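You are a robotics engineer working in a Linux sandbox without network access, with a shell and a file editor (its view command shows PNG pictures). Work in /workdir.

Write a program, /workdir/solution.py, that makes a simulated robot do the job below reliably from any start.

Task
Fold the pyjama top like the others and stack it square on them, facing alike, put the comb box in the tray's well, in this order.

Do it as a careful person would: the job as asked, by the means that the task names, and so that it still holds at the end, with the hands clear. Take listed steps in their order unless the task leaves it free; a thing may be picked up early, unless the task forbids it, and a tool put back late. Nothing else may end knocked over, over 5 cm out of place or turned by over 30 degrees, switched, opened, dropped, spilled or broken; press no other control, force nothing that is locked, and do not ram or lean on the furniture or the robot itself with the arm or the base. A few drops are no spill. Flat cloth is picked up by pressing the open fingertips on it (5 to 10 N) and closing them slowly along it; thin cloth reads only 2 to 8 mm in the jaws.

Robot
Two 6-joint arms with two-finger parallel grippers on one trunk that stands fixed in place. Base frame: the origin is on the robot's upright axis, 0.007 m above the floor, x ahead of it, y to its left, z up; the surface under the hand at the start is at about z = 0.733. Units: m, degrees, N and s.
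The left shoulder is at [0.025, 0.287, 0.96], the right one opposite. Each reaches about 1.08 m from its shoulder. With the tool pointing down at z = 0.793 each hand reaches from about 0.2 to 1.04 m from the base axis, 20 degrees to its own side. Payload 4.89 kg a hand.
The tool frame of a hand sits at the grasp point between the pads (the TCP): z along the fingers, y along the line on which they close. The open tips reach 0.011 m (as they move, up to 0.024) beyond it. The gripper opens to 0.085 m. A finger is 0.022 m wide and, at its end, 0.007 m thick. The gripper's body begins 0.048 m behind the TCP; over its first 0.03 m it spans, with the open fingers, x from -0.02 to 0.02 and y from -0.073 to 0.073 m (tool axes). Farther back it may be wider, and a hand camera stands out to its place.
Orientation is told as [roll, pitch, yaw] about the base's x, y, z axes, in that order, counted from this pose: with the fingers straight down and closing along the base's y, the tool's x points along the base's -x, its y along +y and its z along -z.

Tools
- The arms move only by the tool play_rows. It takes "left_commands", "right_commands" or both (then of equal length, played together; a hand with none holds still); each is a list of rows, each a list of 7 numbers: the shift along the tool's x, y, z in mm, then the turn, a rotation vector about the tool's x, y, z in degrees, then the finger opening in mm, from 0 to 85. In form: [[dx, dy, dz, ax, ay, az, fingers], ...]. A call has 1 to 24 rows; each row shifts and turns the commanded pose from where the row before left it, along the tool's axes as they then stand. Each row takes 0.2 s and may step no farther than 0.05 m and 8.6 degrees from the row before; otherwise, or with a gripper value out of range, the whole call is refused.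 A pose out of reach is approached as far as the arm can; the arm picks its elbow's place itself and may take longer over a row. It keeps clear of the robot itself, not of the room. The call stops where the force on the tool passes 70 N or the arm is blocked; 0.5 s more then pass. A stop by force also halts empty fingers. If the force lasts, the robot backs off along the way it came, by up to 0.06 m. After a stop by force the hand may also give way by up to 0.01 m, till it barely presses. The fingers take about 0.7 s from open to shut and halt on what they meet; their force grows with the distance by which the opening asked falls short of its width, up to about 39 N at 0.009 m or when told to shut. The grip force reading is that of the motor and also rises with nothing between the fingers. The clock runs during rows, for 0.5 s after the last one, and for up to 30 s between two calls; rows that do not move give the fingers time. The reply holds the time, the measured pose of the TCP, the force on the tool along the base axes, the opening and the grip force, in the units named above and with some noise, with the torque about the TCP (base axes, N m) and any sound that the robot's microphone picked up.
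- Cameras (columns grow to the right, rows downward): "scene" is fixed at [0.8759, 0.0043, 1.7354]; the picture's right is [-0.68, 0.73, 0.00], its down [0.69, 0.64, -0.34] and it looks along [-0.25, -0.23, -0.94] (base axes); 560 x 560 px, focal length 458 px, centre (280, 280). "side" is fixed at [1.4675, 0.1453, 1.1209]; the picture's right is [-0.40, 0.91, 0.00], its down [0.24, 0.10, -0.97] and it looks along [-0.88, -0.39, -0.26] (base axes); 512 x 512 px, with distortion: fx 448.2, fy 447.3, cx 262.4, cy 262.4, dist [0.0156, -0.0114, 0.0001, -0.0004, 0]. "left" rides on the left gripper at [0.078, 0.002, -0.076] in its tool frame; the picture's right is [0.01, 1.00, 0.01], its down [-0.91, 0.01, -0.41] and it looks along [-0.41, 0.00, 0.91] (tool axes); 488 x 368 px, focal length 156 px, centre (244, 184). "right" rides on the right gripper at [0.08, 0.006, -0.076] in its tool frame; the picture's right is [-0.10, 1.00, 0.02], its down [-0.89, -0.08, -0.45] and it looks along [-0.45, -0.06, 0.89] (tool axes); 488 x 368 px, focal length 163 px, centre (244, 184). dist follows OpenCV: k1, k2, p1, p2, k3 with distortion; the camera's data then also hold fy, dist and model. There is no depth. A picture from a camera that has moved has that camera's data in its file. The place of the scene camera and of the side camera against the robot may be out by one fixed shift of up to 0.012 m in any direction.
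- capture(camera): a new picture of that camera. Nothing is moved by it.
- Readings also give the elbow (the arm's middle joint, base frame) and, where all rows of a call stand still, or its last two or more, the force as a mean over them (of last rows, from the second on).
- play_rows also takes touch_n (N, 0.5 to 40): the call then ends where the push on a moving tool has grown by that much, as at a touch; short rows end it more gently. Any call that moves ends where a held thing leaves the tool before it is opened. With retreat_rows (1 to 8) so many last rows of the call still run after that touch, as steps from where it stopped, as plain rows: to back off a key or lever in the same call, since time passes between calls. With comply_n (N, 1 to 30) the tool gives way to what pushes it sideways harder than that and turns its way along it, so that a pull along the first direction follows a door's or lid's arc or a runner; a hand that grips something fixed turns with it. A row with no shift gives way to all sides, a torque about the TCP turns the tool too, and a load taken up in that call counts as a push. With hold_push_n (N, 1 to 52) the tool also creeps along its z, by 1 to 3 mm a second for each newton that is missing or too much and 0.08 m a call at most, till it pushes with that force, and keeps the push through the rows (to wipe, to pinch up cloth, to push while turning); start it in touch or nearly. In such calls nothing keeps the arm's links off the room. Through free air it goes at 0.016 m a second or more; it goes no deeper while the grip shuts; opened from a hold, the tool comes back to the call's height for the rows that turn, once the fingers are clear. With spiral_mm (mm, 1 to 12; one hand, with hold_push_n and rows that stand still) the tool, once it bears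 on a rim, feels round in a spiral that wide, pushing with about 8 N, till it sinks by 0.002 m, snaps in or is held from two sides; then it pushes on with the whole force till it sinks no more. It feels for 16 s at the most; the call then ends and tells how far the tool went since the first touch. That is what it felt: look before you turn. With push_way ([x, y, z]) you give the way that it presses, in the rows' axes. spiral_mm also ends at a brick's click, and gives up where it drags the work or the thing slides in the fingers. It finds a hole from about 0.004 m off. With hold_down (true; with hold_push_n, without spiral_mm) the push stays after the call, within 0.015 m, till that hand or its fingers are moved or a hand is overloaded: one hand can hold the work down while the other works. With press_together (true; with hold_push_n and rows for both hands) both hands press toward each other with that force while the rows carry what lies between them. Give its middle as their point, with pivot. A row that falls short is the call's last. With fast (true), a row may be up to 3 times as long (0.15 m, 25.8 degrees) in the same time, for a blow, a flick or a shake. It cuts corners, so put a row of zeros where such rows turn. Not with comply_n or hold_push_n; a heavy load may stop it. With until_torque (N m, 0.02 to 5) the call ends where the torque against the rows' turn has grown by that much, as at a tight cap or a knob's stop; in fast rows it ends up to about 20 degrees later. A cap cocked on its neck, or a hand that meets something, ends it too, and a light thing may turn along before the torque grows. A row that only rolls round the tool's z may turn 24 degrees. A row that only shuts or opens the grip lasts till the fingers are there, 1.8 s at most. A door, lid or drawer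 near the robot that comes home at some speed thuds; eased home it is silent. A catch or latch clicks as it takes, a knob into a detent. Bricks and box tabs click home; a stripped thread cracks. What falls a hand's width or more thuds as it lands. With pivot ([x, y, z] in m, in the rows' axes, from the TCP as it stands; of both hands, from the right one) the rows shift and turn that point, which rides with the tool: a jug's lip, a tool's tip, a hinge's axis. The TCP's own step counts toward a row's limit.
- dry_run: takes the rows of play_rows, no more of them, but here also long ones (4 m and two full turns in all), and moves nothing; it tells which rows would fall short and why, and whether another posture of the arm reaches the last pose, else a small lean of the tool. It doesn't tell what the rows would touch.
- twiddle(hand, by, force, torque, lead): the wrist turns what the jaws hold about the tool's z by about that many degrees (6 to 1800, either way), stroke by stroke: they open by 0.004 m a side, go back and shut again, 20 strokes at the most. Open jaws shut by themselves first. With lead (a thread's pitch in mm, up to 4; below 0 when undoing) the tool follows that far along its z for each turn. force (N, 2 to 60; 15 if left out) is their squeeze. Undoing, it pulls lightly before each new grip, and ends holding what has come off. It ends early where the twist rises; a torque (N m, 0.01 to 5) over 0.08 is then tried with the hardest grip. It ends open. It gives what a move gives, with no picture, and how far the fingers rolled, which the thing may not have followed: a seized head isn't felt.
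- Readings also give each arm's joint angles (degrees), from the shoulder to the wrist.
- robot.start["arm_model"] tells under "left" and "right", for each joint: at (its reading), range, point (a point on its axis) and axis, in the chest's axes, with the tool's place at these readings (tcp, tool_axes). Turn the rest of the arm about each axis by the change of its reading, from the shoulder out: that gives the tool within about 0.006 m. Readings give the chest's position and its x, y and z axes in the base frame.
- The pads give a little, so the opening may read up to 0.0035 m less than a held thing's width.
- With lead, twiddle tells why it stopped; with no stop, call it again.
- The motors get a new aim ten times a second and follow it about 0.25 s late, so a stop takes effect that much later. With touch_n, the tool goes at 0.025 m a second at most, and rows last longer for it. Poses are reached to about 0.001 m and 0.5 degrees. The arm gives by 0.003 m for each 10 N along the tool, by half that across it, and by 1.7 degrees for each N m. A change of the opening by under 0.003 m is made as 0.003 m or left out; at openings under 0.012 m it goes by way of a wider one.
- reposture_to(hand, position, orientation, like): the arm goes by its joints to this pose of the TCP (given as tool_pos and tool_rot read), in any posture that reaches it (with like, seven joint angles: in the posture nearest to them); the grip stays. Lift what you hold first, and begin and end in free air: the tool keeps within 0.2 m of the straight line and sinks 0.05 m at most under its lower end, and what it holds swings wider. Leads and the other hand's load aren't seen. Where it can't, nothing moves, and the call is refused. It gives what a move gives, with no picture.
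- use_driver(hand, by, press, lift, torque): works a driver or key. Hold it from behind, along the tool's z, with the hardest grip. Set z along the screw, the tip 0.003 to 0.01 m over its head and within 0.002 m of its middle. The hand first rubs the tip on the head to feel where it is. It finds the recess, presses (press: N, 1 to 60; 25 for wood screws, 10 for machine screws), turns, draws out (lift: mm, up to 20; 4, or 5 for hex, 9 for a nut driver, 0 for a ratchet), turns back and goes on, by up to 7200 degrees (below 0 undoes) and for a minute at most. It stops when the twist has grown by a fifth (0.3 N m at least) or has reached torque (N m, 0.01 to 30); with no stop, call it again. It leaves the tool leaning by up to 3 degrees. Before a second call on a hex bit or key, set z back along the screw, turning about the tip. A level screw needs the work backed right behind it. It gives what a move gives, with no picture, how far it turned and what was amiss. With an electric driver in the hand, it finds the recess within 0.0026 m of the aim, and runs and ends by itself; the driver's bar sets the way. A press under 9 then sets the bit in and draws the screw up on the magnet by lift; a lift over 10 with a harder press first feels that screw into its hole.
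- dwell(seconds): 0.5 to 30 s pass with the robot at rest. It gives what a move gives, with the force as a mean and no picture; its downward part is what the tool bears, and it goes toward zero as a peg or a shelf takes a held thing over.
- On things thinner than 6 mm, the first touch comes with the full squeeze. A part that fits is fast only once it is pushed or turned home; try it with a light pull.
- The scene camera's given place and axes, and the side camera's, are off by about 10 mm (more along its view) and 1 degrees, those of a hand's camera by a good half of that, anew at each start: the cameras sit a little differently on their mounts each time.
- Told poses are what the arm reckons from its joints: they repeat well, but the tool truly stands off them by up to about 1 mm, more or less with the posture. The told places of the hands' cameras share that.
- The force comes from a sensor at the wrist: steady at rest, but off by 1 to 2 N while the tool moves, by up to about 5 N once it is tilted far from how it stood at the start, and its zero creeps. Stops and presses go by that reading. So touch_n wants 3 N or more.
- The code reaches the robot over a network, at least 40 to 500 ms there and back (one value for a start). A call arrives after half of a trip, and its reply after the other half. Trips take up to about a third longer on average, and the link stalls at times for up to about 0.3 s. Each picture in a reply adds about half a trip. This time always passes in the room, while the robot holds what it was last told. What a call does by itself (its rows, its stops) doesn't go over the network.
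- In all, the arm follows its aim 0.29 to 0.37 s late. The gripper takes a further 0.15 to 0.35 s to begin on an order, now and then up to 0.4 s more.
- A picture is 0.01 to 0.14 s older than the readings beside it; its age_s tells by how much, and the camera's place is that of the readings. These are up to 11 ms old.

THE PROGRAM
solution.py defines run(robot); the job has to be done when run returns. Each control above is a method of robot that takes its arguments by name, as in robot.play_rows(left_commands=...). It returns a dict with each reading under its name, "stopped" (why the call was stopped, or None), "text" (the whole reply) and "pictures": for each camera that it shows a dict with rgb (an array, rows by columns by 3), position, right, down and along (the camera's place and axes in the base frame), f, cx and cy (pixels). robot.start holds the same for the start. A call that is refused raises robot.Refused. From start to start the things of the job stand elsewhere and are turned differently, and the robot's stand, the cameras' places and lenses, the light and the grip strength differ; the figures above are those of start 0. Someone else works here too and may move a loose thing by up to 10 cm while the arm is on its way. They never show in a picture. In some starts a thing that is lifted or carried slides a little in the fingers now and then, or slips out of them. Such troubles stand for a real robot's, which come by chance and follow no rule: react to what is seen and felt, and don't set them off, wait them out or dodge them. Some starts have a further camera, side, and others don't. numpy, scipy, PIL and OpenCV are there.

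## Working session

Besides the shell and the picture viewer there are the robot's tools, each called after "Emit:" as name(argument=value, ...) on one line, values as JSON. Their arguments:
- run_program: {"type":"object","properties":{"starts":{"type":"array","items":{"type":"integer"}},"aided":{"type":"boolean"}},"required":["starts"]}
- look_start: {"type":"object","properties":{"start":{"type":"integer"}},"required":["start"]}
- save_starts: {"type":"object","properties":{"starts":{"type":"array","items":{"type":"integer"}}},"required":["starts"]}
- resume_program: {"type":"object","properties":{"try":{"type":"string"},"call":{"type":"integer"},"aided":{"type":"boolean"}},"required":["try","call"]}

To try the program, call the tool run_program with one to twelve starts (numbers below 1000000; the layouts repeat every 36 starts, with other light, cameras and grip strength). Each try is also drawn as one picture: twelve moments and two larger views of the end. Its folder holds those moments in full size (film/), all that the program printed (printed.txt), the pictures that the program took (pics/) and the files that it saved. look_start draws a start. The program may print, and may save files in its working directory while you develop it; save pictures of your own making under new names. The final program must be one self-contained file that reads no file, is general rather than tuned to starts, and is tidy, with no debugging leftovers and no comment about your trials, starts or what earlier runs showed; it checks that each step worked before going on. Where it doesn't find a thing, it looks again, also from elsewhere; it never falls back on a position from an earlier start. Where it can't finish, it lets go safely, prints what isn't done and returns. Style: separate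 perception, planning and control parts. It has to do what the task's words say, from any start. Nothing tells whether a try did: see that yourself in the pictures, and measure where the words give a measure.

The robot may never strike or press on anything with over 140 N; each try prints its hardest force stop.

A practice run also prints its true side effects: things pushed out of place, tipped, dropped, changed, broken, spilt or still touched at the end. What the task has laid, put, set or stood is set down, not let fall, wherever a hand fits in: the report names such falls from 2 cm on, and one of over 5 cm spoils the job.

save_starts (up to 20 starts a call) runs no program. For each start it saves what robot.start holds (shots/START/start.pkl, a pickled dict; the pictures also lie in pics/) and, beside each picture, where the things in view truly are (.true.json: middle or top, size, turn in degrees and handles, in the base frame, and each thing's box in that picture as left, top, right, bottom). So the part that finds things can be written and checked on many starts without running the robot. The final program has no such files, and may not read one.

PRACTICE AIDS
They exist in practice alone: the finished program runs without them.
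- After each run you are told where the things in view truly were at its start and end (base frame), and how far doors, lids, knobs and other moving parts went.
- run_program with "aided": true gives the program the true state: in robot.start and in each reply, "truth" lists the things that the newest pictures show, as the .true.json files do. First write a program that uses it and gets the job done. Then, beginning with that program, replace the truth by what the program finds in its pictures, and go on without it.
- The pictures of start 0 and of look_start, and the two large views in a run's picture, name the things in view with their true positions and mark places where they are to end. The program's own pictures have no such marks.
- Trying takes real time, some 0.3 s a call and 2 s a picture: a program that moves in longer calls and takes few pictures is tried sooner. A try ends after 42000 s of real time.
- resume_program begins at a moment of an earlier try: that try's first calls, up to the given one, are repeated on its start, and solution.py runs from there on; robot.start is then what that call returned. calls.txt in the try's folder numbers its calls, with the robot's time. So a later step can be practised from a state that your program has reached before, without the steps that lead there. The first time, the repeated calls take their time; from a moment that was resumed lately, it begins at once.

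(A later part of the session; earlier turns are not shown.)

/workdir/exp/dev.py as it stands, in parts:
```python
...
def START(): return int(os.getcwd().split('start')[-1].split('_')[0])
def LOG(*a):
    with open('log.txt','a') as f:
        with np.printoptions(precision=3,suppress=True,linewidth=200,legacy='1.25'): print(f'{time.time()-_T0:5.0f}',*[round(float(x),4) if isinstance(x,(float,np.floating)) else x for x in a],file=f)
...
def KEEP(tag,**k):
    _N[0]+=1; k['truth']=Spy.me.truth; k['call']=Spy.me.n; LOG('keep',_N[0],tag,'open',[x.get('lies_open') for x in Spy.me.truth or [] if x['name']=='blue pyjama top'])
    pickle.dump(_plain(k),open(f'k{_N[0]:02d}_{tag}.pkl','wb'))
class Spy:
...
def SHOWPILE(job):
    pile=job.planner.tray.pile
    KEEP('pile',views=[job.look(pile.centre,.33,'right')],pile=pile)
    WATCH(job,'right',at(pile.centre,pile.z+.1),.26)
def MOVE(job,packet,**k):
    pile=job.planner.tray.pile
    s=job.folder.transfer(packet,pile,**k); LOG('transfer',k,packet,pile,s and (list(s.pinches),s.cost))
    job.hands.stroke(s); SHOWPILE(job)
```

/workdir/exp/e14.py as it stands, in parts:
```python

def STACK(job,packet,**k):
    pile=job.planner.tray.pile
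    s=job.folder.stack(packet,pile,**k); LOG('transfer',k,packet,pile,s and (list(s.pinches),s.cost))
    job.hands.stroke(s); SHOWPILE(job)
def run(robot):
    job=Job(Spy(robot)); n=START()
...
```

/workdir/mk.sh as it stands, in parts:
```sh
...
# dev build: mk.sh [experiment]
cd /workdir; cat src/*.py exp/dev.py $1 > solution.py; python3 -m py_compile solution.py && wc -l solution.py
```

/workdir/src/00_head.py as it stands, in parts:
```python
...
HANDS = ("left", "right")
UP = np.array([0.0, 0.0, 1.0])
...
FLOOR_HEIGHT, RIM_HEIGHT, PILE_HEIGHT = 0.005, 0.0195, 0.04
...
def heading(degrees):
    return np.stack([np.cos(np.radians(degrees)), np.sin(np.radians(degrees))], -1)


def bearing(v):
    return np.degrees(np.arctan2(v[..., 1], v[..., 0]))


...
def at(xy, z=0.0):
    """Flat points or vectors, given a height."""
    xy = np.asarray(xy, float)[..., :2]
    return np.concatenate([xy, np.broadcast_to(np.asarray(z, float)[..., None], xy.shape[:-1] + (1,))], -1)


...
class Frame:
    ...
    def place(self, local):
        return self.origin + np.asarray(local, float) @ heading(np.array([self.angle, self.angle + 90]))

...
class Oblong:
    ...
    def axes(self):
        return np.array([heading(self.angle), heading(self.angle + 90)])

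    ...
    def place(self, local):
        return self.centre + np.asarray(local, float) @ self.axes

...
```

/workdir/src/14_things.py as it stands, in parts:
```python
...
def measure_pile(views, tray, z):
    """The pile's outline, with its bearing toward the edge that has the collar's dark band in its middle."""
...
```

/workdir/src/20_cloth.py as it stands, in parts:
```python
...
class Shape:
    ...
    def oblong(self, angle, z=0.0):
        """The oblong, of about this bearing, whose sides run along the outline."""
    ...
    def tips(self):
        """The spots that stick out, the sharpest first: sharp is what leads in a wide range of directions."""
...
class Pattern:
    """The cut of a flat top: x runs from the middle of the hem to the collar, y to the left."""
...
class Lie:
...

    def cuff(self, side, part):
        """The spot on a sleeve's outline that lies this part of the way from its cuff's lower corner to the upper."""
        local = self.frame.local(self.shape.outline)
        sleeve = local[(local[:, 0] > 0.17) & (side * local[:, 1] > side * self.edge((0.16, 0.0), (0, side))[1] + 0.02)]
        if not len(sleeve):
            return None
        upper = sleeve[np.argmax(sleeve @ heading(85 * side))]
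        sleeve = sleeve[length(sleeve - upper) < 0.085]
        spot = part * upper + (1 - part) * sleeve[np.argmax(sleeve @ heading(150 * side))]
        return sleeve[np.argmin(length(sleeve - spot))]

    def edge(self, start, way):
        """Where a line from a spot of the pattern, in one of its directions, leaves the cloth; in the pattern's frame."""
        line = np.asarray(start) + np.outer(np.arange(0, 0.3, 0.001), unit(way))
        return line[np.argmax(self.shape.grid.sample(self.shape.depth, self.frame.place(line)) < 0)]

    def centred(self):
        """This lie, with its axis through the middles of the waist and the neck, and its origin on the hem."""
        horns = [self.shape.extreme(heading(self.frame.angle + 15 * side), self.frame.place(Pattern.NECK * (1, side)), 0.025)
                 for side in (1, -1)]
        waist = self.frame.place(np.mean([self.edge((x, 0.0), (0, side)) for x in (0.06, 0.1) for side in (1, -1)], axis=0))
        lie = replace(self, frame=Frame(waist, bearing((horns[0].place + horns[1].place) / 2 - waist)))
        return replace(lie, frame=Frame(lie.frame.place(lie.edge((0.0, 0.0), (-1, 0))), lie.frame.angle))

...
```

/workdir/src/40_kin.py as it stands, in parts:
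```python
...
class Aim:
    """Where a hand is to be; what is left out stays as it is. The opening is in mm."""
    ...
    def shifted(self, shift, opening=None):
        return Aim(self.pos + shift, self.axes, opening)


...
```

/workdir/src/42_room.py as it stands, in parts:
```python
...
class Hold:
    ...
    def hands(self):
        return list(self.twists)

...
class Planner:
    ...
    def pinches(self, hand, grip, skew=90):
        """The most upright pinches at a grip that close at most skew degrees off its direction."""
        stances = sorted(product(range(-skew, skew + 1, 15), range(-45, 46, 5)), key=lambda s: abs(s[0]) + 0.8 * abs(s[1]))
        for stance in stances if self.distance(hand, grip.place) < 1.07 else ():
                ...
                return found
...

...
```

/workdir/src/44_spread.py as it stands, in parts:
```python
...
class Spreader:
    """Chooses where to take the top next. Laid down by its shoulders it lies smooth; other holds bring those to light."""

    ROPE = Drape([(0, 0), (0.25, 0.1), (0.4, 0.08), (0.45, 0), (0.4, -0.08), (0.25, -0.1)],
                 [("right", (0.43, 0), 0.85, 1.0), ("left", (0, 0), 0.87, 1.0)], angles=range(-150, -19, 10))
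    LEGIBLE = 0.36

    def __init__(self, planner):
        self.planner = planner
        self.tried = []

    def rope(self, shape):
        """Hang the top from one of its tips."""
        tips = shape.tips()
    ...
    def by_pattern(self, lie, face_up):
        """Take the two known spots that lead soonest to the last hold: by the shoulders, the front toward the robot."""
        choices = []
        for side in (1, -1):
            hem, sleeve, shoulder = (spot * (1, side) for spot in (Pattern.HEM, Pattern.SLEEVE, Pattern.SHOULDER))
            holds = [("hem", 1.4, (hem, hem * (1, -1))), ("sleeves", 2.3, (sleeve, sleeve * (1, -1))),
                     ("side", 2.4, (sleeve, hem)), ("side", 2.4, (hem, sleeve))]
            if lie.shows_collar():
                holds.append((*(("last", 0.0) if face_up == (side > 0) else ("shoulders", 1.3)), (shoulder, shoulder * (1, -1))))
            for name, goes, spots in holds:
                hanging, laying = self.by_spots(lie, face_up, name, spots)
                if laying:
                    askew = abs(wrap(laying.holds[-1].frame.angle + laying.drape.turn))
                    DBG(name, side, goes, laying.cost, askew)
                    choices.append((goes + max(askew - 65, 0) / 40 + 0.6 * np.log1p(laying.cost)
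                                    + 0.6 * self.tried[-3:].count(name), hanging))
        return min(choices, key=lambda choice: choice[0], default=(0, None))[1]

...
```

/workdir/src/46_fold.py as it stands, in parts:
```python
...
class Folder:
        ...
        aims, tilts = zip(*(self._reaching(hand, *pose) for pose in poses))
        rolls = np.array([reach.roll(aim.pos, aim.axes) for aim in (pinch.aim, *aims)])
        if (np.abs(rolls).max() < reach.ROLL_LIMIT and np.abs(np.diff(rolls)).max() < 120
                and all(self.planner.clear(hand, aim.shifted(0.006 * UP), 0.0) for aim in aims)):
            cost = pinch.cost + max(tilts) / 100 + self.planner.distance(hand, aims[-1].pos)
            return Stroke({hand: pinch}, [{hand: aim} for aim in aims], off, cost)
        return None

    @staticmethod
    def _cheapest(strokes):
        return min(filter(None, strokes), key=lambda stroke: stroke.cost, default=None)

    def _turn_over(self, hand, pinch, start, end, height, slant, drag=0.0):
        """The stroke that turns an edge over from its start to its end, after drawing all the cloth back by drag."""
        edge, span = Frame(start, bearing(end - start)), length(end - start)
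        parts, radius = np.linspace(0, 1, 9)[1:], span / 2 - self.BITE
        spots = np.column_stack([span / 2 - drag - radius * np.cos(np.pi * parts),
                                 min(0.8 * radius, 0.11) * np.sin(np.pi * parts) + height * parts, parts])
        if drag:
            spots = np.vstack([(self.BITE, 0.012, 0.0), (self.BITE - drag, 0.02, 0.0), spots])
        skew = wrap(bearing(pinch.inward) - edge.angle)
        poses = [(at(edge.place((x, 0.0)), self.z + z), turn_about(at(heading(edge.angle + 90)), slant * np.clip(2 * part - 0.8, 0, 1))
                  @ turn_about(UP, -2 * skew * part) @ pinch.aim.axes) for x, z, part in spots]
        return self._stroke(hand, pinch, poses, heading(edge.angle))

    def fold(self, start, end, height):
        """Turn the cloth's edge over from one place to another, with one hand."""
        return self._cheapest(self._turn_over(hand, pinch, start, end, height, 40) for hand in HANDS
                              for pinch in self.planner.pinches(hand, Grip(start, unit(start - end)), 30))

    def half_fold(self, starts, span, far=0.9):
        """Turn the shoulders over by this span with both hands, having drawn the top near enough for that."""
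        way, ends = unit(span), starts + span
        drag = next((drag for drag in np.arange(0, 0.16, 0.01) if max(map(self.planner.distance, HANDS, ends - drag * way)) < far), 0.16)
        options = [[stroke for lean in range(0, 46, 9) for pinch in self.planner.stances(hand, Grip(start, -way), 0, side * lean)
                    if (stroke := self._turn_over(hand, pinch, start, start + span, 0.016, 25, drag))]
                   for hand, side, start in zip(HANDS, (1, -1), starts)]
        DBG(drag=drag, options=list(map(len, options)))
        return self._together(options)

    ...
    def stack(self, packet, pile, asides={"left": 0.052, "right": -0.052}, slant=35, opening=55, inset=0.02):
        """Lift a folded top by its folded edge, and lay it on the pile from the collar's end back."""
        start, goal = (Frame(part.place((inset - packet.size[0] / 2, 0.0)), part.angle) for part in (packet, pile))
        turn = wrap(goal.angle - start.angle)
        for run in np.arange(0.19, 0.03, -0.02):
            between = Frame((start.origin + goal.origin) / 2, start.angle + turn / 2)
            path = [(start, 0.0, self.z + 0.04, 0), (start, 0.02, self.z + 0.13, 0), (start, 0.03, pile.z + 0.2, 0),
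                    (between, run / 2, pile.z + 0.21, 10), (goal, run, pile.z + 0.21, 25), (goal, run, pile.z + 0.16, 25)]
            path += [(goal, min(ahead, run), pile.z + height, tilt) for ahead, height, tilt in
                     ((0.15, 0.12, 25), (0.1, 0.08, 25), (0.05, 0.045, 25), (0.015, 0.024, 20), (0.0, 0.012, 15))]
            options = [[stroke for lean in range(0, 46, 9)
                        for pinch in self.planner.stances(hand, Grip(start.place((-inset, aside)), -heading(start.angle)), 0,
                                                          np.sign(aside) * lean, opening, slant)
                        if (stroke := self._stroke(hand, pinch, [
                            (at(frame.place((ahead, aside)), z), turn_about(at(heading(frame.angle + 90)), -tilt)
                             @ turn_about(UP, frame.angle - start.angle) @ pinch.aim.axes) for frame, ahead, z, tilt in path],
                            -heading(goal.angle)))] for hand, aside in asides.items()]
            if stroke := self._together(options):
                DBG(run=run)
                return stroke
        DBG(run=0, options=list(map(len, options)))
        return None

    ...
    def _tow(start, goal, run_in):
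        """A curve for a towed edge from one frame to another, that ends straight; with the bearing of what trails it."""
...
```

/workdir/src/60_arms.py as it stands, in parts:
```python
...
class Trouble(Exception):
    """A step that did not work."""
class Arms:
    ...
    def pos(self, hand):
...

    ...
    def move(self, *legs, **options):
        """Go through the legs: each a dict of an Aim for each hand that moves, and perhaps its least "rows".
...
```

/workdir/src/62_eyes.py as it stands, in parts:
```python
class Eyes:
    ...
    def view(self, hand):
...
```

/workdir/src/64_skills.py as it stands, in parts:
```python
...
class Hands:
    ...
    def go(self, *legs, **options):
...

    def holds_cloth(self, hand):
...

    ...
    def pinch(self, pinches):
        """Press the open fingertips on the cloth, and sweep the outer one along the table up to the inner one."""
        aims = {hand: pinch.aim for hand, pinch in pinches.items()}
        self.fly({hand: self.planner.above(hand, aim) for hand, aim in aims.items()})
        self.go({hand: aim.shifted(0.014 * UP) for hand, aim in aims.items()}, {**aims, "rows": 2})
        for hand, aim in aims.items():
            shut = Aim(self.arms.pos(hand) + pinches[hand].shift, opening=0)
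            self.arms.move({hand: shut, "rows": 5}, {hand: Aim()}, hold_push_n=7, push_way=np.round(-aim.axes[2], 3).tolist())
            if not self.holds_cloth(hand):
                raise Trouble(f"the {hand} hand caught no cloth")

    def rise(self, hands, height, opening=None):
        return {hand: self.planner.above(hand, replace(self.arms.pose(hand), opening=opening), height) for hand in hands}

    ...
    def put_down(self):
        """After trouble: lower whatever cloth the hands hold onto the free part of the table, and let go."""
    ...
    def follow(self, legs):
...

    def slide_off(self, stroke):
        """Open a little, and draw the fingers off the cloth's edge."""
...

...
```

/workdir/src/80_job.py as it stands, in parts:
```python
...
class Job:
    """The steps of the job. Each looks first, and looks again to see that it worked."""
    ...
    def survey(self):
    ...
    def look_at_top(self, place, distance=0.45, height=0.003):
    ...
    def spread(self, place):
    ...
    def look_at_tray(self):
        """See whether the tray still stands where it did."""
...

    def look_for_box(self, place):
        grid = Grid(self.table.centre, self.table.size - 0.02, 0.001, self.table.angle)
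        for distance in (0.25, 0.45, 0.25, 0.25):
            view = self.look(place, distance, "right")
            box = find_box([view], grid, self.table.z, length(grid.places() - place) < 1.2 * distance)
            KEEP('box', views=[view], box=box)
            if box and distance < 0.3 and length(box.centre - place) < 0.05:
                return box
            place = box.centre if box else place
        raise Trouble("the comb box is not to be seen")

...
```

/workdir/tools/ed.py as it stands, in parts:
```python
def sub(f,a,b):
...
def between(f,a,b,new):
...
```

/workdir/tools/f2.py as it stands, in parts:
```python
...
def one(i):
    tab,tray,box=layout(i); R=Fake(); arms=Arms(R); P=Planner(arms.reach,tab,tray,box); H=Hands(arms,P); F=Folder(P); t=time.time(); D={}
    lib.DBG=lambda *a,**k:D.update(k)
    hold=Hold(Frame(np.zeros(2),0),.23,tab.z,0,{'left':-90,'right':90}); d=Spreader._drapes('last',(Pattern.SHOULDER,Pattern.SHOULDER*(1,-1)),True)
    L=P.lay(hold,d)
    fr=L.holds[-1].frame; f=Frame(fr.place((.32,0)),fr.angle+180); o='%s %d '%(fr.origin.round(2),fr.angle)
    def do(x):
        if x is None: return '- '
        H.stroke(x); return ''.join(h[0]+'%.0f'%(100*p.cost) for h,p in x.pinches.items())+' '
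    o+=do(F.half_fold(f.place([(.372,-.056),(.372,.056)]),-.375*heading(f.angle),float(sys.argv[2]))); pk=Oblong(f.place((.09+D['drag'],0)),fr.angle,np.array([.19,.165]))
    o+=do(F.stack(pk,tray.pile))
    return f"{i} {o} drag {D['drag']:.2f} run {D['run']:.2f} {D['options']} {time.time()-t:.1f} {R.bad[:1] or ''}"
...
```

View /workdir/view/a.png

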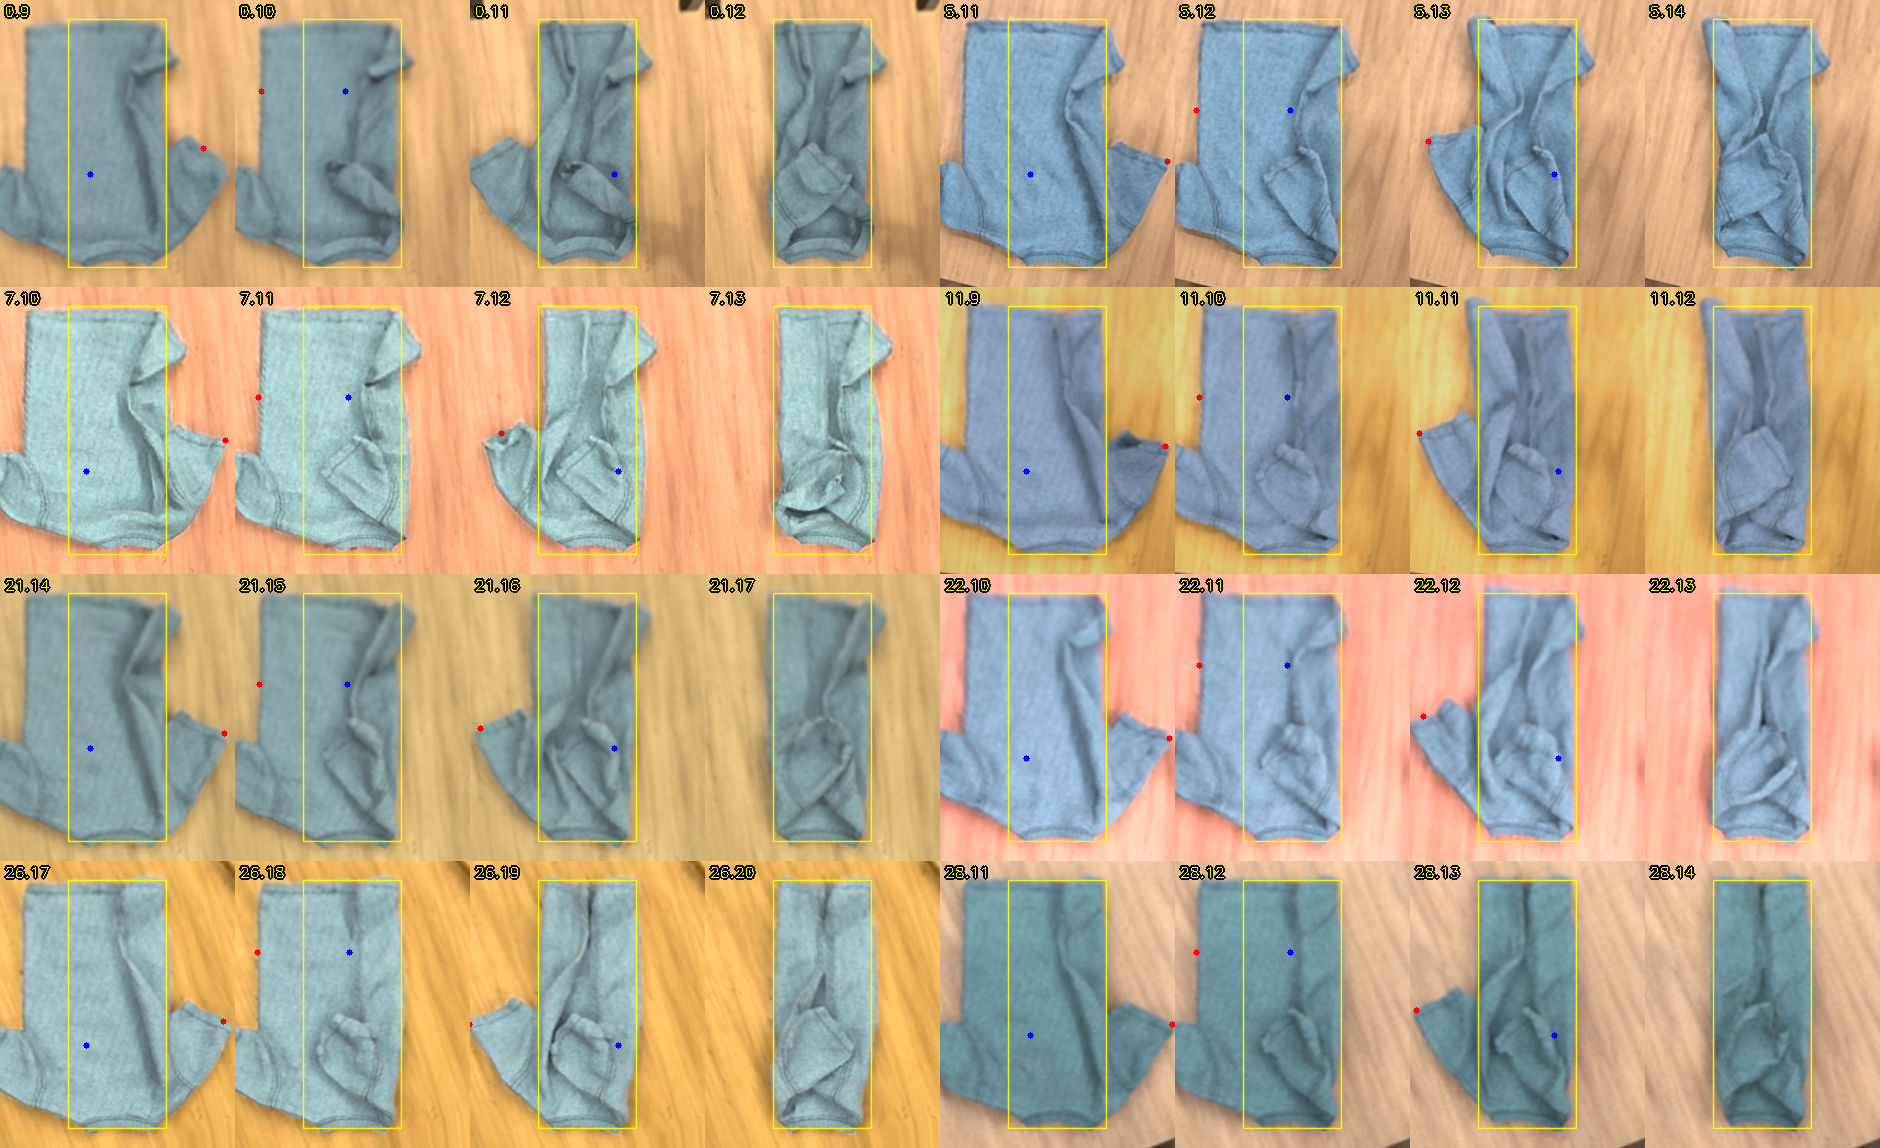

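```bash
cd /workdir/tools && python3 - <<'EOF'
from ed import *
between('src/46_fold.py','\n    @staticmethod\n    def _tow(',None,'')
between('src/20_cloth.py','    def cuff(','    def edge(','''    def outermost(self, side, low, high):
        """The spot of the outline, between two stations on the axis, that lies farthest out on one side."""
        local = self.frame.local(self.shape.outline)
        return local[np.argmax(side * local[:, 1] - (local[:, 0] < low) - (local[:, 0] > high))]

''')
sub('src/46_fold.py','def _turn_over(self, hand, pinch, start, end, height, slant, drag=0.0):','def _turn_over(self, hand, pinch, start, end, height, slant, drag=0.0, bite=BITE):')
sub('src/46_fold.py','span / 2 - self.BITE','span / 2 - bite')
sub('src/46_fold.py','[(self.BITE, 0.012, 0.0), (self.BITE - drag, 0.02, 0.0), spots]','[(bite, 0.012, 0.0), (bite - drag, 0.02, 0.0), spots]')
sub('src/46_fold.py','def half_fold(self, starts, span, far=0.9):','def half_fold(self, starts, span, far=0.95, opening=45, slant=0):')
sub('src/46_fold.py','0, side * lean)\n','0, side * lean, opening, slant)\n')
sub('src/46_fold.py','0.016, 25, drag))]','0.016, 25 + slant, drag, 0.022))]')
sub('src/46_fold.py','np.sign(aside) * lean','(lean if hand == "left" else -lean)')
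between('src/64_skills.py','''        for hand, aim in aims.items():
            shut''','    def rise','''        for hand, pinch in pinches.items():
            self._close(hand, pinch)
            if not self.holds_cloth(hand):
                LOG('again', hand)
                deeper = pinch.aim.shifted(at(0.01 * pinch.inward), pinch.aim.opening + 10)
                self.go({hand: pinch.aim.shifted(0.008 * UP, deeper.opening), "rows": 3},
                        {hand: deeper.shifted(0.035 * UP)}, {hand: deeper, "rows": 3})
                self._close(hand, pinch)
            if not self.holds_cloth(hand):
                raise Trouble(f"the {hand} hand caught no cloth")

    def _close(self, hand, pinch):
        shut = Aim(self.arms.pos(hand) + pinch.shift, opening=0)
        self.arms.move({hand: shut, "rows": 5}, {hand: Aim(), "rows": 2},
                       hold_push_n=7, push_way=np.round(-pinch.aim.axes[2], 3).tolist())

''')
sub('src/44_spread.py','''            for name, goes, spots in holds:
''','''            for name, goes, spots in holds:
                if self.tried[-1:] == [name] and lie.score < self.FLAT:
                    continue
''')
sub('src/44_spread.py','LEGIBLE = 0.36','LEGIBLE, FLAT = 0.36, 0.9')
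between('src/80_job.py','    def fold(self','    def look_for_box','''    def fold(self, lie, plans, height):
        """Make the first of these folds, each from one spot of the pattern to another, that is within reach."""
        for start, end in plans:
            if stroke := self.folder.fold(*lie.frame.place([start, end]), height):
                LOG('fold', list(stroke.pinches), start, np.array(end), stroke.cost)
                self.hands.stroke(stroke)
                return replace(lie, shape=self.look_at_top(lie.frame.place((0.28, 0.0)), 0.35, 0.005))
        raise Trouble("a fold is out of reach")

    def fold_sides(self, lie, width, x=0.07, land=0.275):
        for side in (1, -1):
            seams = [lie.edge((station, 0.0), (0, side)) for station in np.arange(x, 0.15, 0.015)]
            lie = self.fold(lie, [(seam, (seam[0], side * width - seam[1])) for seam in seams], 0.012)
            lie = self.fold(lie, [(lie.outermost(side, 0.16, 0.33), (land, side * (width - 0.205)))], 0.016)
            corner = lie.outermost(side, -0.05, 0.1)
            if side * corner[1] > width / 2 + 0.015:
                lie = self.fold(lie, [(corner, (corner[0] / 2, side * (width - Pattern.HEM[1])))], 0.012)
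        return lie

    def fold_in_half(self, lie, **options):
        hem, collar = lie.edge((0.1, 0.0), (-1, 0)), lie.collar()
        middle = np.mean([lie.edge((collar[0] - 0.05, 0.0), (0, side))[1] for side in (1, -1)])
        starts = np.array([lie.edge((0.3, middle + aside), (1, 0)) for aside in (-0.056, 0.056)])
        LOG('half', hem, collar, starts.ravel(), options)
        stroke = self.folder.half_fold(lie.frame.place(starts), (hem[0] - starts[:, 0].mean()) * heading(lie.frame.angle), **options)
        if not stroke:
            raise Trouble("a fold is out of reach")
        self.hands.pinch(stroke.pinches)
        KEEP('pinched', views=[self.eyes.view(hand) for hand in HANDS], stroke=stroke)
        self.hands.follow(stroke.legs[:5])
        KEEP('mid', views=[self.eyes.view(hand) for hand in HANDS], stroke=stroke)
        self.hands.follow(stroke.legs[5:])
        self.hands.slide_off(stroke)
        end = np.mean([aim.tips[:2] for aim in stroke.legs[-1].values()], axis=0)
        return self.look_at_top(end - 0.08 * stroke.off, 0.33, 0.014).oblong(bearing(stroke.off))

''')
between('exp/dev.py','def MOVE',None,'''def STACK(job,packet,**k):
    pile=job.planner.tray.pile
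    s=job.folder.stack(packet,pile,**k); LOG('transfer',k,packet,pile,s and (list(s.pinches),s.cost))
    job.hands.stroke(s); SHOWPILE(job)
''')
EOF
cd .. && cat > exp/e15.py <<'EOF'

def run(robot):
    job=Job(Spy(robot)); n=START(); i=[0,2,5,6,7,9,11,17,21,22,26,28].index(n)
    try:
        p=job.survey()
        v=job.look_at_tray(); pile=job.planner.tray.pile=measure_pile([v],job.planner.tray,job.table.z+PILE_HEIGHT); LOG(pile)
        lie=job.spread(p).centred()
        lie=job.fold_sides(lie,.16,(.06,.08)[i%2],(.26,.28)[i//2%2])
        packet=job.fold_in_half(lie,**[dict(opening=42,slant=0),dict(opening=45,slant=30),dict(opening=55,slant=35)][i%3])
        if n in(2,11): STACK(job,packet,asides={'right':0.})
        else: STACK(job,packet)
    except Exception as e:
        import traceback; LOG(traceback.format_exc()); print(repr(e)); job.hands.put_down()
EOF
./mk.sh exp/e15.py && cd tools && export OMP_NUM_THREADS=1 OPENBLAS_NUM_THREADS=1 && sed -i 's/float(sys.argv\[2\]))/float(sys.argv[2]),55,35)/' f2.py && python3 f2.py '[0,2,5,6,7,9,11,17,21,22,26,28]' .95
```

```text
1739 solution.py
0 [0.71 0.2 ] -10 l10r14 l29r4  drag 0.16 run 0.13 [12, 12] 1.6 
2 [0.77 0.24] -20 l7r50 l11r22  drag 0.16 run 0.05 [11, 12] 3.5 
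5 [0.73 0.12] -10 l9r14 l37r5  drag 0.15 run 0.07 [12, 12] 2.9 
6 [0.72 0.26] -15 l7r50 l40r4  drag 0.16 run 0.19 [11, 12] 1.1 
7 [0.71 0.18] -10 l10r14 l48r5  drag 0.16 run 0.17 [12, 12] 1.2 
9 [0.69 0.21] -10 l10r14 l19r4  drag 0.16 run 0.07 [12, 12] 2.7 
11 [0.73 0.14] -10 l9r14 -  drag 0.16 run 0.00 [0, 12] 4.7 
17 [0.71 0.23] -15 l11r22 l39r4  drag 0.16 run 0.09 [12, 12] 2.2 
21 [0.72 0.26] -15 l7r50 l30r4  drag 0.16 run 0.19 [12, 12] 1.0 
22 [0.76 0.14] -10 l9r14 l37r5  drag 0.16 run 0.05 [12, 12] 2.7 
26 [0.68 0.32] -15 l6r50 l21r13  drag 0.16 run 0.19 [10, 12] 0.8 
28 [0.63 0.36] -10 l6r50 l21r13  drag 0.16 run 0.19 [9, 12] 1.2 
```

Emit:
run_program(starts=[0,2,5,6,7,9,11,17,21,22,26,28], aided=true)

```text
start 0: the program ran to its end; ended at 310 s after 138 calls; force stops 0; side effects: none; picture: runs/019_start0/film.png
truly, at the start (base frame, m): blue pyjama top middle [0.811, 0.022, 0.762], its own corners (two of the hem, then the upper outer ends) [[0.714, -0.001, 0.736], [0.818, -0.013, 0.735], [0.806, -0.059, 0.772], [0.797, 0.125, 0.734]], the middle of its top edge [0.919, 0.048, 0.744], 23% lying open; comb box middle [0.91, -0.487, 0.742], turned -94.0 degrees; tray's well top [0.721, -0.231, 0.738], turned -95.0 degrees
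truly, at the end (base frame, m): blue pyjama top middle [0.876, -0.239, 0.789], its own corners (two of the hem, then the upper outer ends) [[0.952, -0.229, 0.8], [0.949, -0.275, 0.799], [0.897, -0.206, 0.798], [0.906, -0.245, 0.786]], the middle of its top edge [0.971, -0.234, 0.794], 26% lying open; comb box middle [0.91, -0.487, 0.742], turned -94.0 degrees; tray's well top [0.721, -0.231, 0.738], turned -95.0 degrees

start 2: the program ran to its end; ended at 219 s after 119 calls; force stops 0; side effects: none; picture: runs/019_start2/film.png
truly, at the start (base frame, m): blue pyjama top middle [0.793, 0.105, 0.762], its own corners (two of the hem, then the upper outer ends) [[0.705, 0.119, 0.732], [0.743, 0.079, 0.732], [0.854, 0.147, 0.732], [0.707, 0.177, 0.732]], the middle of its top edge [0.807, 0.185, 0.738], 23% lying open; comb box middle [0.867, -0.437, 0.74], turned -111.0 degrees; tray's well top [0.828, -0.105, 0.735], turned -132.0 degrees; bamboo tray middle [0.926, -0.193, 0.74], turned -132.0 degrees; folded pyjama top middle [0.951, -0.213, 0.764]
truly, at the end (base frame, m): blue pyjama top middle [0.935, -0.204, 0.789], its own corners (two of the hem, then the upper outer ends) [[1.065, -0.255, 0.765], [0.989, -0.211, 0.776], [0.946, -0.164, 0.806], [0.879, -0.184, 0.774]], the middle of its top edge [1.011, -0.234, 0.812], 24% lying open; comb box middle [0.867, -0.437, 0.74], turned -111.0 degrees; tray's well top [0.828, -0.105, 0.735], turned -132.0 degrees

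start 5: the program ran to its end; ended at 443 s after 183 calls; force stops 0; side effects: none; picture: runs/019_start5/film.png
truly, at the start (base frame, m): blue pyjama top middle [0.751, -0.108, 0.767], its own corners (two of the hem, then the upper outer ends) [[0.794, -0.021, 0.748], [0.708, -0.119, 0.757], [0.692, -0.069, 0.774], [0.765, -0.17, 0.743]], the middle of its top edge [0.636, -0.157, 0.752], 21% lying open; comb box middle [0.729, -0.665, 0.751], turned -112.0 degrees; tray's well top [0.647, -0.368, 0.747], turned -102.0 degrees; bamboo tray middle [0.776, -0.397, 0.752], turned -102.0 degrees; folded pyjama top middle [0.808, -0.402, 0.776]; folded pyjama top middle [0.811, -0.405, 0.756]
truly, at the end (base frame, m): blue pyjama top middle [0.777, -0.402, 0.802], its own corners (two of the hem, then the upper outer ends) [[0.845, -0.396, 0.79], [0.806, -0.424, 0.793], [0.804, -0.396, 0.809], [0.756, -0.44, 0.799]], the middle of its top edge [0.85, -0.435, 0.788], 20% lying open; comb box middle [0.729, -0.665, 0.751], turned -112.0 degrees; tray's well top [0.647, -0.368, 0.747], turned -102.0 degrees; folded pyjama top middle [0.806, -0.402, 0.774]; bamboo tray middle [0.776, -0.397, 0.752], turned -102.0 degrees; folded pyjama top middle [0.81, -0.405, 0.755]

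start 6: the program ran to its end; ended at 284 s after 132 calls; force stops 0; side effects: none; picture: runs/019_start6/film.png
truly, at the start (base frame, m): blue pyjama top middle [0.788, 0.1, 0.764], its own corners (two of the hem, then the upper outer ends) [[0.854, 0.169, 0.735], [0.796, 0.079, 0.734], [0.738, 0.142, 0.733], [0.815, 0.008, 0.74]], the middle of its top edge [0.676, 0.058, 0.749], 24% lying open; comb box middle [0.967, -0.425, 0.741], turned -78.0 degrees; tray's well top [0.766, -0.176, 0.737], turned -78.0 degrees; bamboo tray middle [0.901, -0.149, 0.742], turned -78.0 degrees; folded pyjama top middle [0.933, -0.14, 0.766]; folded pyjama top middle [0.937, -0.142, 0.747]
truly, at the end (base frame, m): blue pyjama top middle [0.918, -0.14, 0.786], its own corners (two of the hem, then the upper outer ends) [[1.014, -0.108, 0.786], [1.009, -0.172, 0.789], [0.911, -0.099, 0.797], [0.947, -0.139, 0.789]], the middle of its top edge [1.001, -0.122, 0.79], 28% lying open; comb box middle [0.967, -0.425, 0.741], turned -78.0 degrees; tray's well top [0.766, -0.176, 0.737], turned -78.0 degrees

start 7: the program ran to its end; ended at 213 s after 111 calls; force stops 0; side effects: none; picture: runs/019_start7/film.png
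truly, at the start (base frame, m): blue pyjama top middle [0.814, 0.097, 0.764], its own corners (two of the hem, then the upper outer ends) [[0.911, 0.125, 0.734], [0.82, 0.132, 0.732], [0.748, 0.172, 0.734], [0.844, 0.001, 0.732]], the middle of its top edge [0.718, 0.061, 0.741], 23% lying open; comb box middle [0.895, -0.512, 0.739], turned -88.0 degrees; tray's well top [0.705, -0.257, 0.735], turned -87.0 degrees
truly, at the end (base frame, m): blue pyjama top middle [0.753, 0.134, 0.748], its own corners (two of the hem, then the upper outer ends) [[0.885, 0.12, 0.738], [0.866, 0.109, 0.741], [0.736, 0.172, 0.77], [0.749, 0.114, 0.738]], the middle of its top edge [0.736, 0.09, 0.757], 27% lying open; comb box middle [0.895, -0.512, 0.739], turned -88.0 degrees; tray's well top [0.705, -0.257, 0.735], turned -87.0 degrees; folded pyjama top middle [0.872, -0.248, 0.764]; bamboo tray middle [0.839, -0.251, 0.74], turned -87.0 degrees; folded pyjama top middle [0.875, -0.25, 0.745]
Trouble('the cloth slipped out')

start 9: the program ran to its end; ended at 235 s after 110 calls; force stops 0; side effects: none; picture: runs/019_start9/film.png
truly, at the start (base frame, m): blue pyjama top middle [0.808, 0.076, 0.755], its own corners (two of the hem, then the upper outer ends) [[0.876, 0.084, 0.747], [0.861, 0.128, 0.746], [0.785, 0.191, 0.731], [0.896, 0.005, 0.731]], the middle of its top edge [0.763, 0.091, 0.732], 23% lying open; comb box middle [0.883, -0.524, 0.739], turned -102.0 degrees; tray's well top [0.76, -0.216, 0.735], turned -109.0 degrees; folded pyjama top middle [0.91, -0.265, 0.764]; bamboo tray middle [0.88, -0.257, 0.74], turned -109.0 degrees
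truly, at the end (base frame, m): blue pyjama top middle [0.878, -0.251, 0.788], its own corners (two of the hem, then the upper outer ends) [[0.967, -0.244, 0.78], [0.942, -0.322, 0.78], [0.885, -0.204, 0.808], [0.842, -0.259, 0.784]], the middle of its top edge [0.969, -0.232, 0.785], 24% lying open; comb box middle [0.883, -0.524, 0.739], turned -102.0 degrees; tray's well top [0.76, -0.216, 0.735], turned -109.0 degrees

start 11: the program ran to its end; ended at 371 s after 174 calls; force stops 0; side effects: none; picture: runs/019_start11/film.png
truly, at the start (base frame, m): blue pyjama top middle [0.774, -0.117, 0.774], its own corners (two of the hem, then the upper outer ends) [[0.717, -0.186, 0.748], [0.775, -0.142, 0.747], [0.84, -0.186, 0.746], [0.719, -0.066, 0.746]], the middle of its top edge [0.866, -0.069, 0.759], 21% lying open; comb box middle [0.717, -0.652, 0.754], turned -77.0 degrees; tray's well top [0.712, -0.378, 0.75], turned -108.0 degrees
truly, at the end (base frame, m): blue pyjama top middle [0.873, -0.006, 0.751], its own corners (two of the hem, then the upper outer ends) [[0.898, 0.207, 0.748], [1.043, 0.097, 0.747], [1.005, -0.203, 0.754], [0.648, 0.039, 0.754]], the middle of its top edge [0.79, -0.149, 0.748], 91% lying open; comb box middle [0.717, -0.652, 0.754], turned -77.0 degrees; tray's well top [0.712, -0.378, 0.75], turned -108.0 degrees; folded pyjama top middle [0.861, -0.424, 0.779]; folded pyjama top middle [0.863, -0.428, 0.759]; bamboo tray middle [0.832, -0.417, 0.755], turned -108.0 degrees
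Trouble('the top would not lie flat')

start 17: the program ran to its end; ended at 218 s after 114 calls; force stops 0; side effects: none; picture: runs/019_start17/film.png
truly, at the start (base frame, m): blue pyjama top middle [0.839, 0.135, 0.759], its own corners (two of the hem, then the upper outer ends) [[0.78, 0.065, 0.732], [0.889, 0.104, 0.732], [0.897, 0.094, 0.781], [0.801, 0.218, 0.731]], the middle of its top edge [0.931, 0.216, 0.741], 22% lying open; comb box middle [0.98, -0.469, 0.74], turned -103.0 degrees; tray's well top [0.801, -0.212, 0.735], turned -85.0 degrees
truly, at the end (base frame, m): blue pyjama top middle [0.926, -0.196, 0.786], its own corners (two of the hem, then the upper outer ends) [[0.994, -0.158, 0.789], [1.023, -0.228, 0.78], [0.902, -0.143, 0.791], [0.895, -0.19, 0.789]], the middle of its top edge [1.003, -0.161, 0.789], 24% lying open; comb box middle [0.98, -0.469, 0.74], turned -103.0 degrees; tray's well top [0.801, -0.212, 0.735], turned -85.0 degrees

start 21: the program ran to its end; ended at 310 s after 154 calls; force stops 0; side effects: none; picture: runs/019_start21/film.png
truly, at the start (base frame, m): blue pyjama top middle [0.838, 0.066, 0.765], its own corners (two of the hem, then the upper outer ends) [[0.878, 0.123, 0.745], [0.831, 0.089, 0.759], [0.763, 0.145, 0.747], [0.825, -0.026, 0.745]], the middle of its top edge [0.723, 0.011, 0.752], 25% lying open; comb box middle [0.898, -0.448, 0.753], turned -113.0 degrees; tray's well top [0.742, -0.162, 0.749], turned -84.0 degrees; bamboo tray middle [0.878, -0.148, 0.754], turned -84.0 degrees
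truly, at the end (base frame, m): blue pyjama top middle [0.892, -0.141, 0.797], its own corners (two of the hem, then the upper outer ends) [[1.005, -0.106, 0.798], [0.991, -0.147, 0.804], [0.862, -0.101, 0.803], [0.873, -0.192, 0.792]], the middle of its top edge [0.97, -0.124, 0.797], 29% lying open; comb box middle [0.898, -0.448, 0.753], turned -113.0 degrees; tray's well top [0.742, -0.162, 0.749], turned -84.0 degrees

start 22: the program ran to its end; ended at 257 s after 121 calls; force stops 0; side effects: none; picture: runs/019_start22/film.png
truly, at the start (base frame, m): blue pyjama top middle [0.876, 0.088, 0.781], its own corners (two of the hem, then the upper outer ends) [[0.976, 0.102, 0.75], [0.887, 0.122, 0.748], [0.822, 0.171, 0.751], [0.892, -0.012, 0.748]], the middle of its top edge [0.775, 0.066, 0.758], 23% lying open; comb box middle [0.847, -0.541, 0.756], turned -68.0 degrees; tray's well top [0.778, -0.259, 0.752], turned -98.0 degrees
truly, at the end (base frame, m): blue pyjama top middle [0.899, -0.27, 0.809], its own corners (two of the hem, then the upper outer ends) [[0.952, -0.244, 0.804], [0.928, -0.278, 0.799], [0.948, -0.263, 0.801], [0.918, -0.286, 0.799]], the middle of its top edge [0.984, -0.286, 0.794], 24% lying open; comb box middle [0.847, -0.541, 0.756], turned -68.0 degrees; tray's well top [0.778, -0.259, 0.752], turned -98.0 degrees

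start 26: the program ran to its end; ended at 405 s after 184 calls; force stops 0; side effects: none; picture: runs/019_start26/film.png
truly, at the start (base frame, m): blue pyjama top middle [0.822, 0.159, 0.765], its own corners (two of the hem, then the upper outer ends) [[0.865, 0.224, 0.736], [0.814, 0.168, 0.744], [0.784, 0.241, 0.739], [0.858, 0.088, 0.736]], the middle of its top edge [0.73, 0.089, 0.748], 21% lying open; comb box middle [0.945, -0.412, 0.743], turned -100.0 degrees; tray's well top [0.762, -0.16, 0.74], turned -66.0 degrees
truly, at the end (base frame, m): blue pyjama top middle [0.907, -0.093, 0.79], its own corners (two of the hem, then the upper outer ends) [[0.996, -0.033, 0.789], [1.023, -0.077, 0.79], [0.899, -0.045, 0.792], [0.871, -0.127, 0.781]], the middle of its top edge [0.966, -0.029, 0.795], 30% lying open; comb box middle [0.945, -0.412, 0.743], turned -100.0 degrees; tray's well top [0.762, -0.16, 0.74], turned -66.0 degrees

start 28: the program ran to its end; ended at 247 s after 125 calls; force stops 0; side effects: pyjama top is still touched; picture: runs/019_start28/film.png
truly, at the start (base frame, m): blue pyjama top middle [0.762, 0.269, 0.764], its own corners (two of the hem, then the upper outer ends) [[0.765, 0.389, 0.737], [0.778, 0.265, 0.76], [0.703, 0.302, 0.753], [0.813, 0.232, 0.735]], the middle of its top edge [0.667, 0.204, 0.744], 20% lying open; comb box middle [0.94, -0.233, 0.743], turned -43.0 degrees; tray's well top [0.786, -0.002, 0.739], turned -91.0 degrees
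truly, at the end (base frame, m): blue pyjama top middle [0.592, 0.348, 0.738], its own corners (two of the hem, then the upper outer ends) [[0.788, 0.309, 0.74], [0.766, 0.303, 0.748], [0.516, 0.409, 0.747], [0.502, 0.351, 0.764]], the middle of its top edge [0.462, 0.392, 0.681], 44% lying open; comb box middle [0.94, -0.233, 0.743], turned -43.0 degrees; tray's well top [0.786, -0.002, 0.739], turned -91.0 degrees; blue welcome box left inner wall middle [0.686, 0.311, 0.555], turned to -0.0 degrees (shut 90.0, open 0.0)
truly, parts that move: blue welcome box left inner wall turns from 90 (shut) to 0 (open) degrees: -0 at the start, -0 to -0 on the way, -0 at the end
Trouble('a pose was out of reach')
```

```bash
cd /workdir/tools && cat > seq.sh <<'EOF'
#!/bin/bash
for d in $(ls -dv /workdir/runs/$1_start*); do echo -n "${d##*start}: "; awk '$2=="lay"{printf "%s ",$3} $2=="area"{printf "[%.2f%s] ",$5,substr($8,1,1)} $2=="TROUBLE"{$1="";printf "%s; ",$0} $2=="again"{printf "again-%s ",$3} $2=="fold"{printf "f "} $2=="half"{printf "H "} $2=="transfer"{printf "T "}' $d/log.txt; echo; done
EOF
chmod +x seq.sh; ./seq.sh 019; python3 stage.py '019_*'
```

```text
0: [0.21N] rope [0.27N] tips [0.50N] sleeves [0.76N] hem [0.95F] last [1.16F] f f f f H T 
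2: [0.20N] rope [0.37N] sleeves [0.55F] last [1.16F] f f f f H T 
5: [0.24N] rope [0.31N] tips [0.58T] side [0.47F] sleeves [0.85F] hem [1.03T] shoulders [0.82F] side [0.92F] last [1.04F] f f f f H T 
6: [0.26N] again-left  TROUBLE the left hand caught no cloth; [0.28N] rope [0.36N] sleeves [0.82N] hem [0.94F] last [1.13F] f f f f H T 
7: [0.20N] rope [0.27N] tips [0.80N] hem [1.10F] last [1.25F] f f f f H 
9: [0.23N] rope [0.27N] tips [0.71F] last [1.21F] f f f f H T 
11: [0.17N] rope [0.29N] tips [0.56F] side [1.04T]  TROUBLE a pose was out of reach; [1.18T]  TROUBLE a pose was out of reach; [1.22T]  TROUBLE a pose was out of reach; [0.93T] side  TROUBLE the cloth slipped out; [0.30N] again-left  TROUBLE stopped in row 10 (right hand): the held thing left the tool; the commanded pose is now the measured one; [0.25N] rope [0.32N] tips [0.36N] hem [0.63T] side 
17: [0.19N] rope [0.35N] tips [0.67F] last [0.93F] f f again-left f f H T 
21: [0.19N] rope [0.49N] sleeves [0.87N] hem [1.29T] shoulders [0.94F] side [0.69F] last [1.17F] f f f f H T 
22: [0.19N] rope [0.28N] tips [0.82N] hem [1.23F] last [1.30F] f f f f H T 
26: [0.23N] rope [0.31N] tips [0.32N] tips  TROUBLE the cloth slipped out; [0.27N]  TROUBLE stopped in row 4 (left hand): the held thing left the tool; the commanded pose is now the measured one; [0.25N] rope [0.39N] sleeves [0.85N] hem [1.27F] last [1.24F] f f f f H T 
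28: [0.20N] rope [0.30N] tips [0.34N] tips [0.73N] hem [0.95F] last [1.07F] f f f f H 
```

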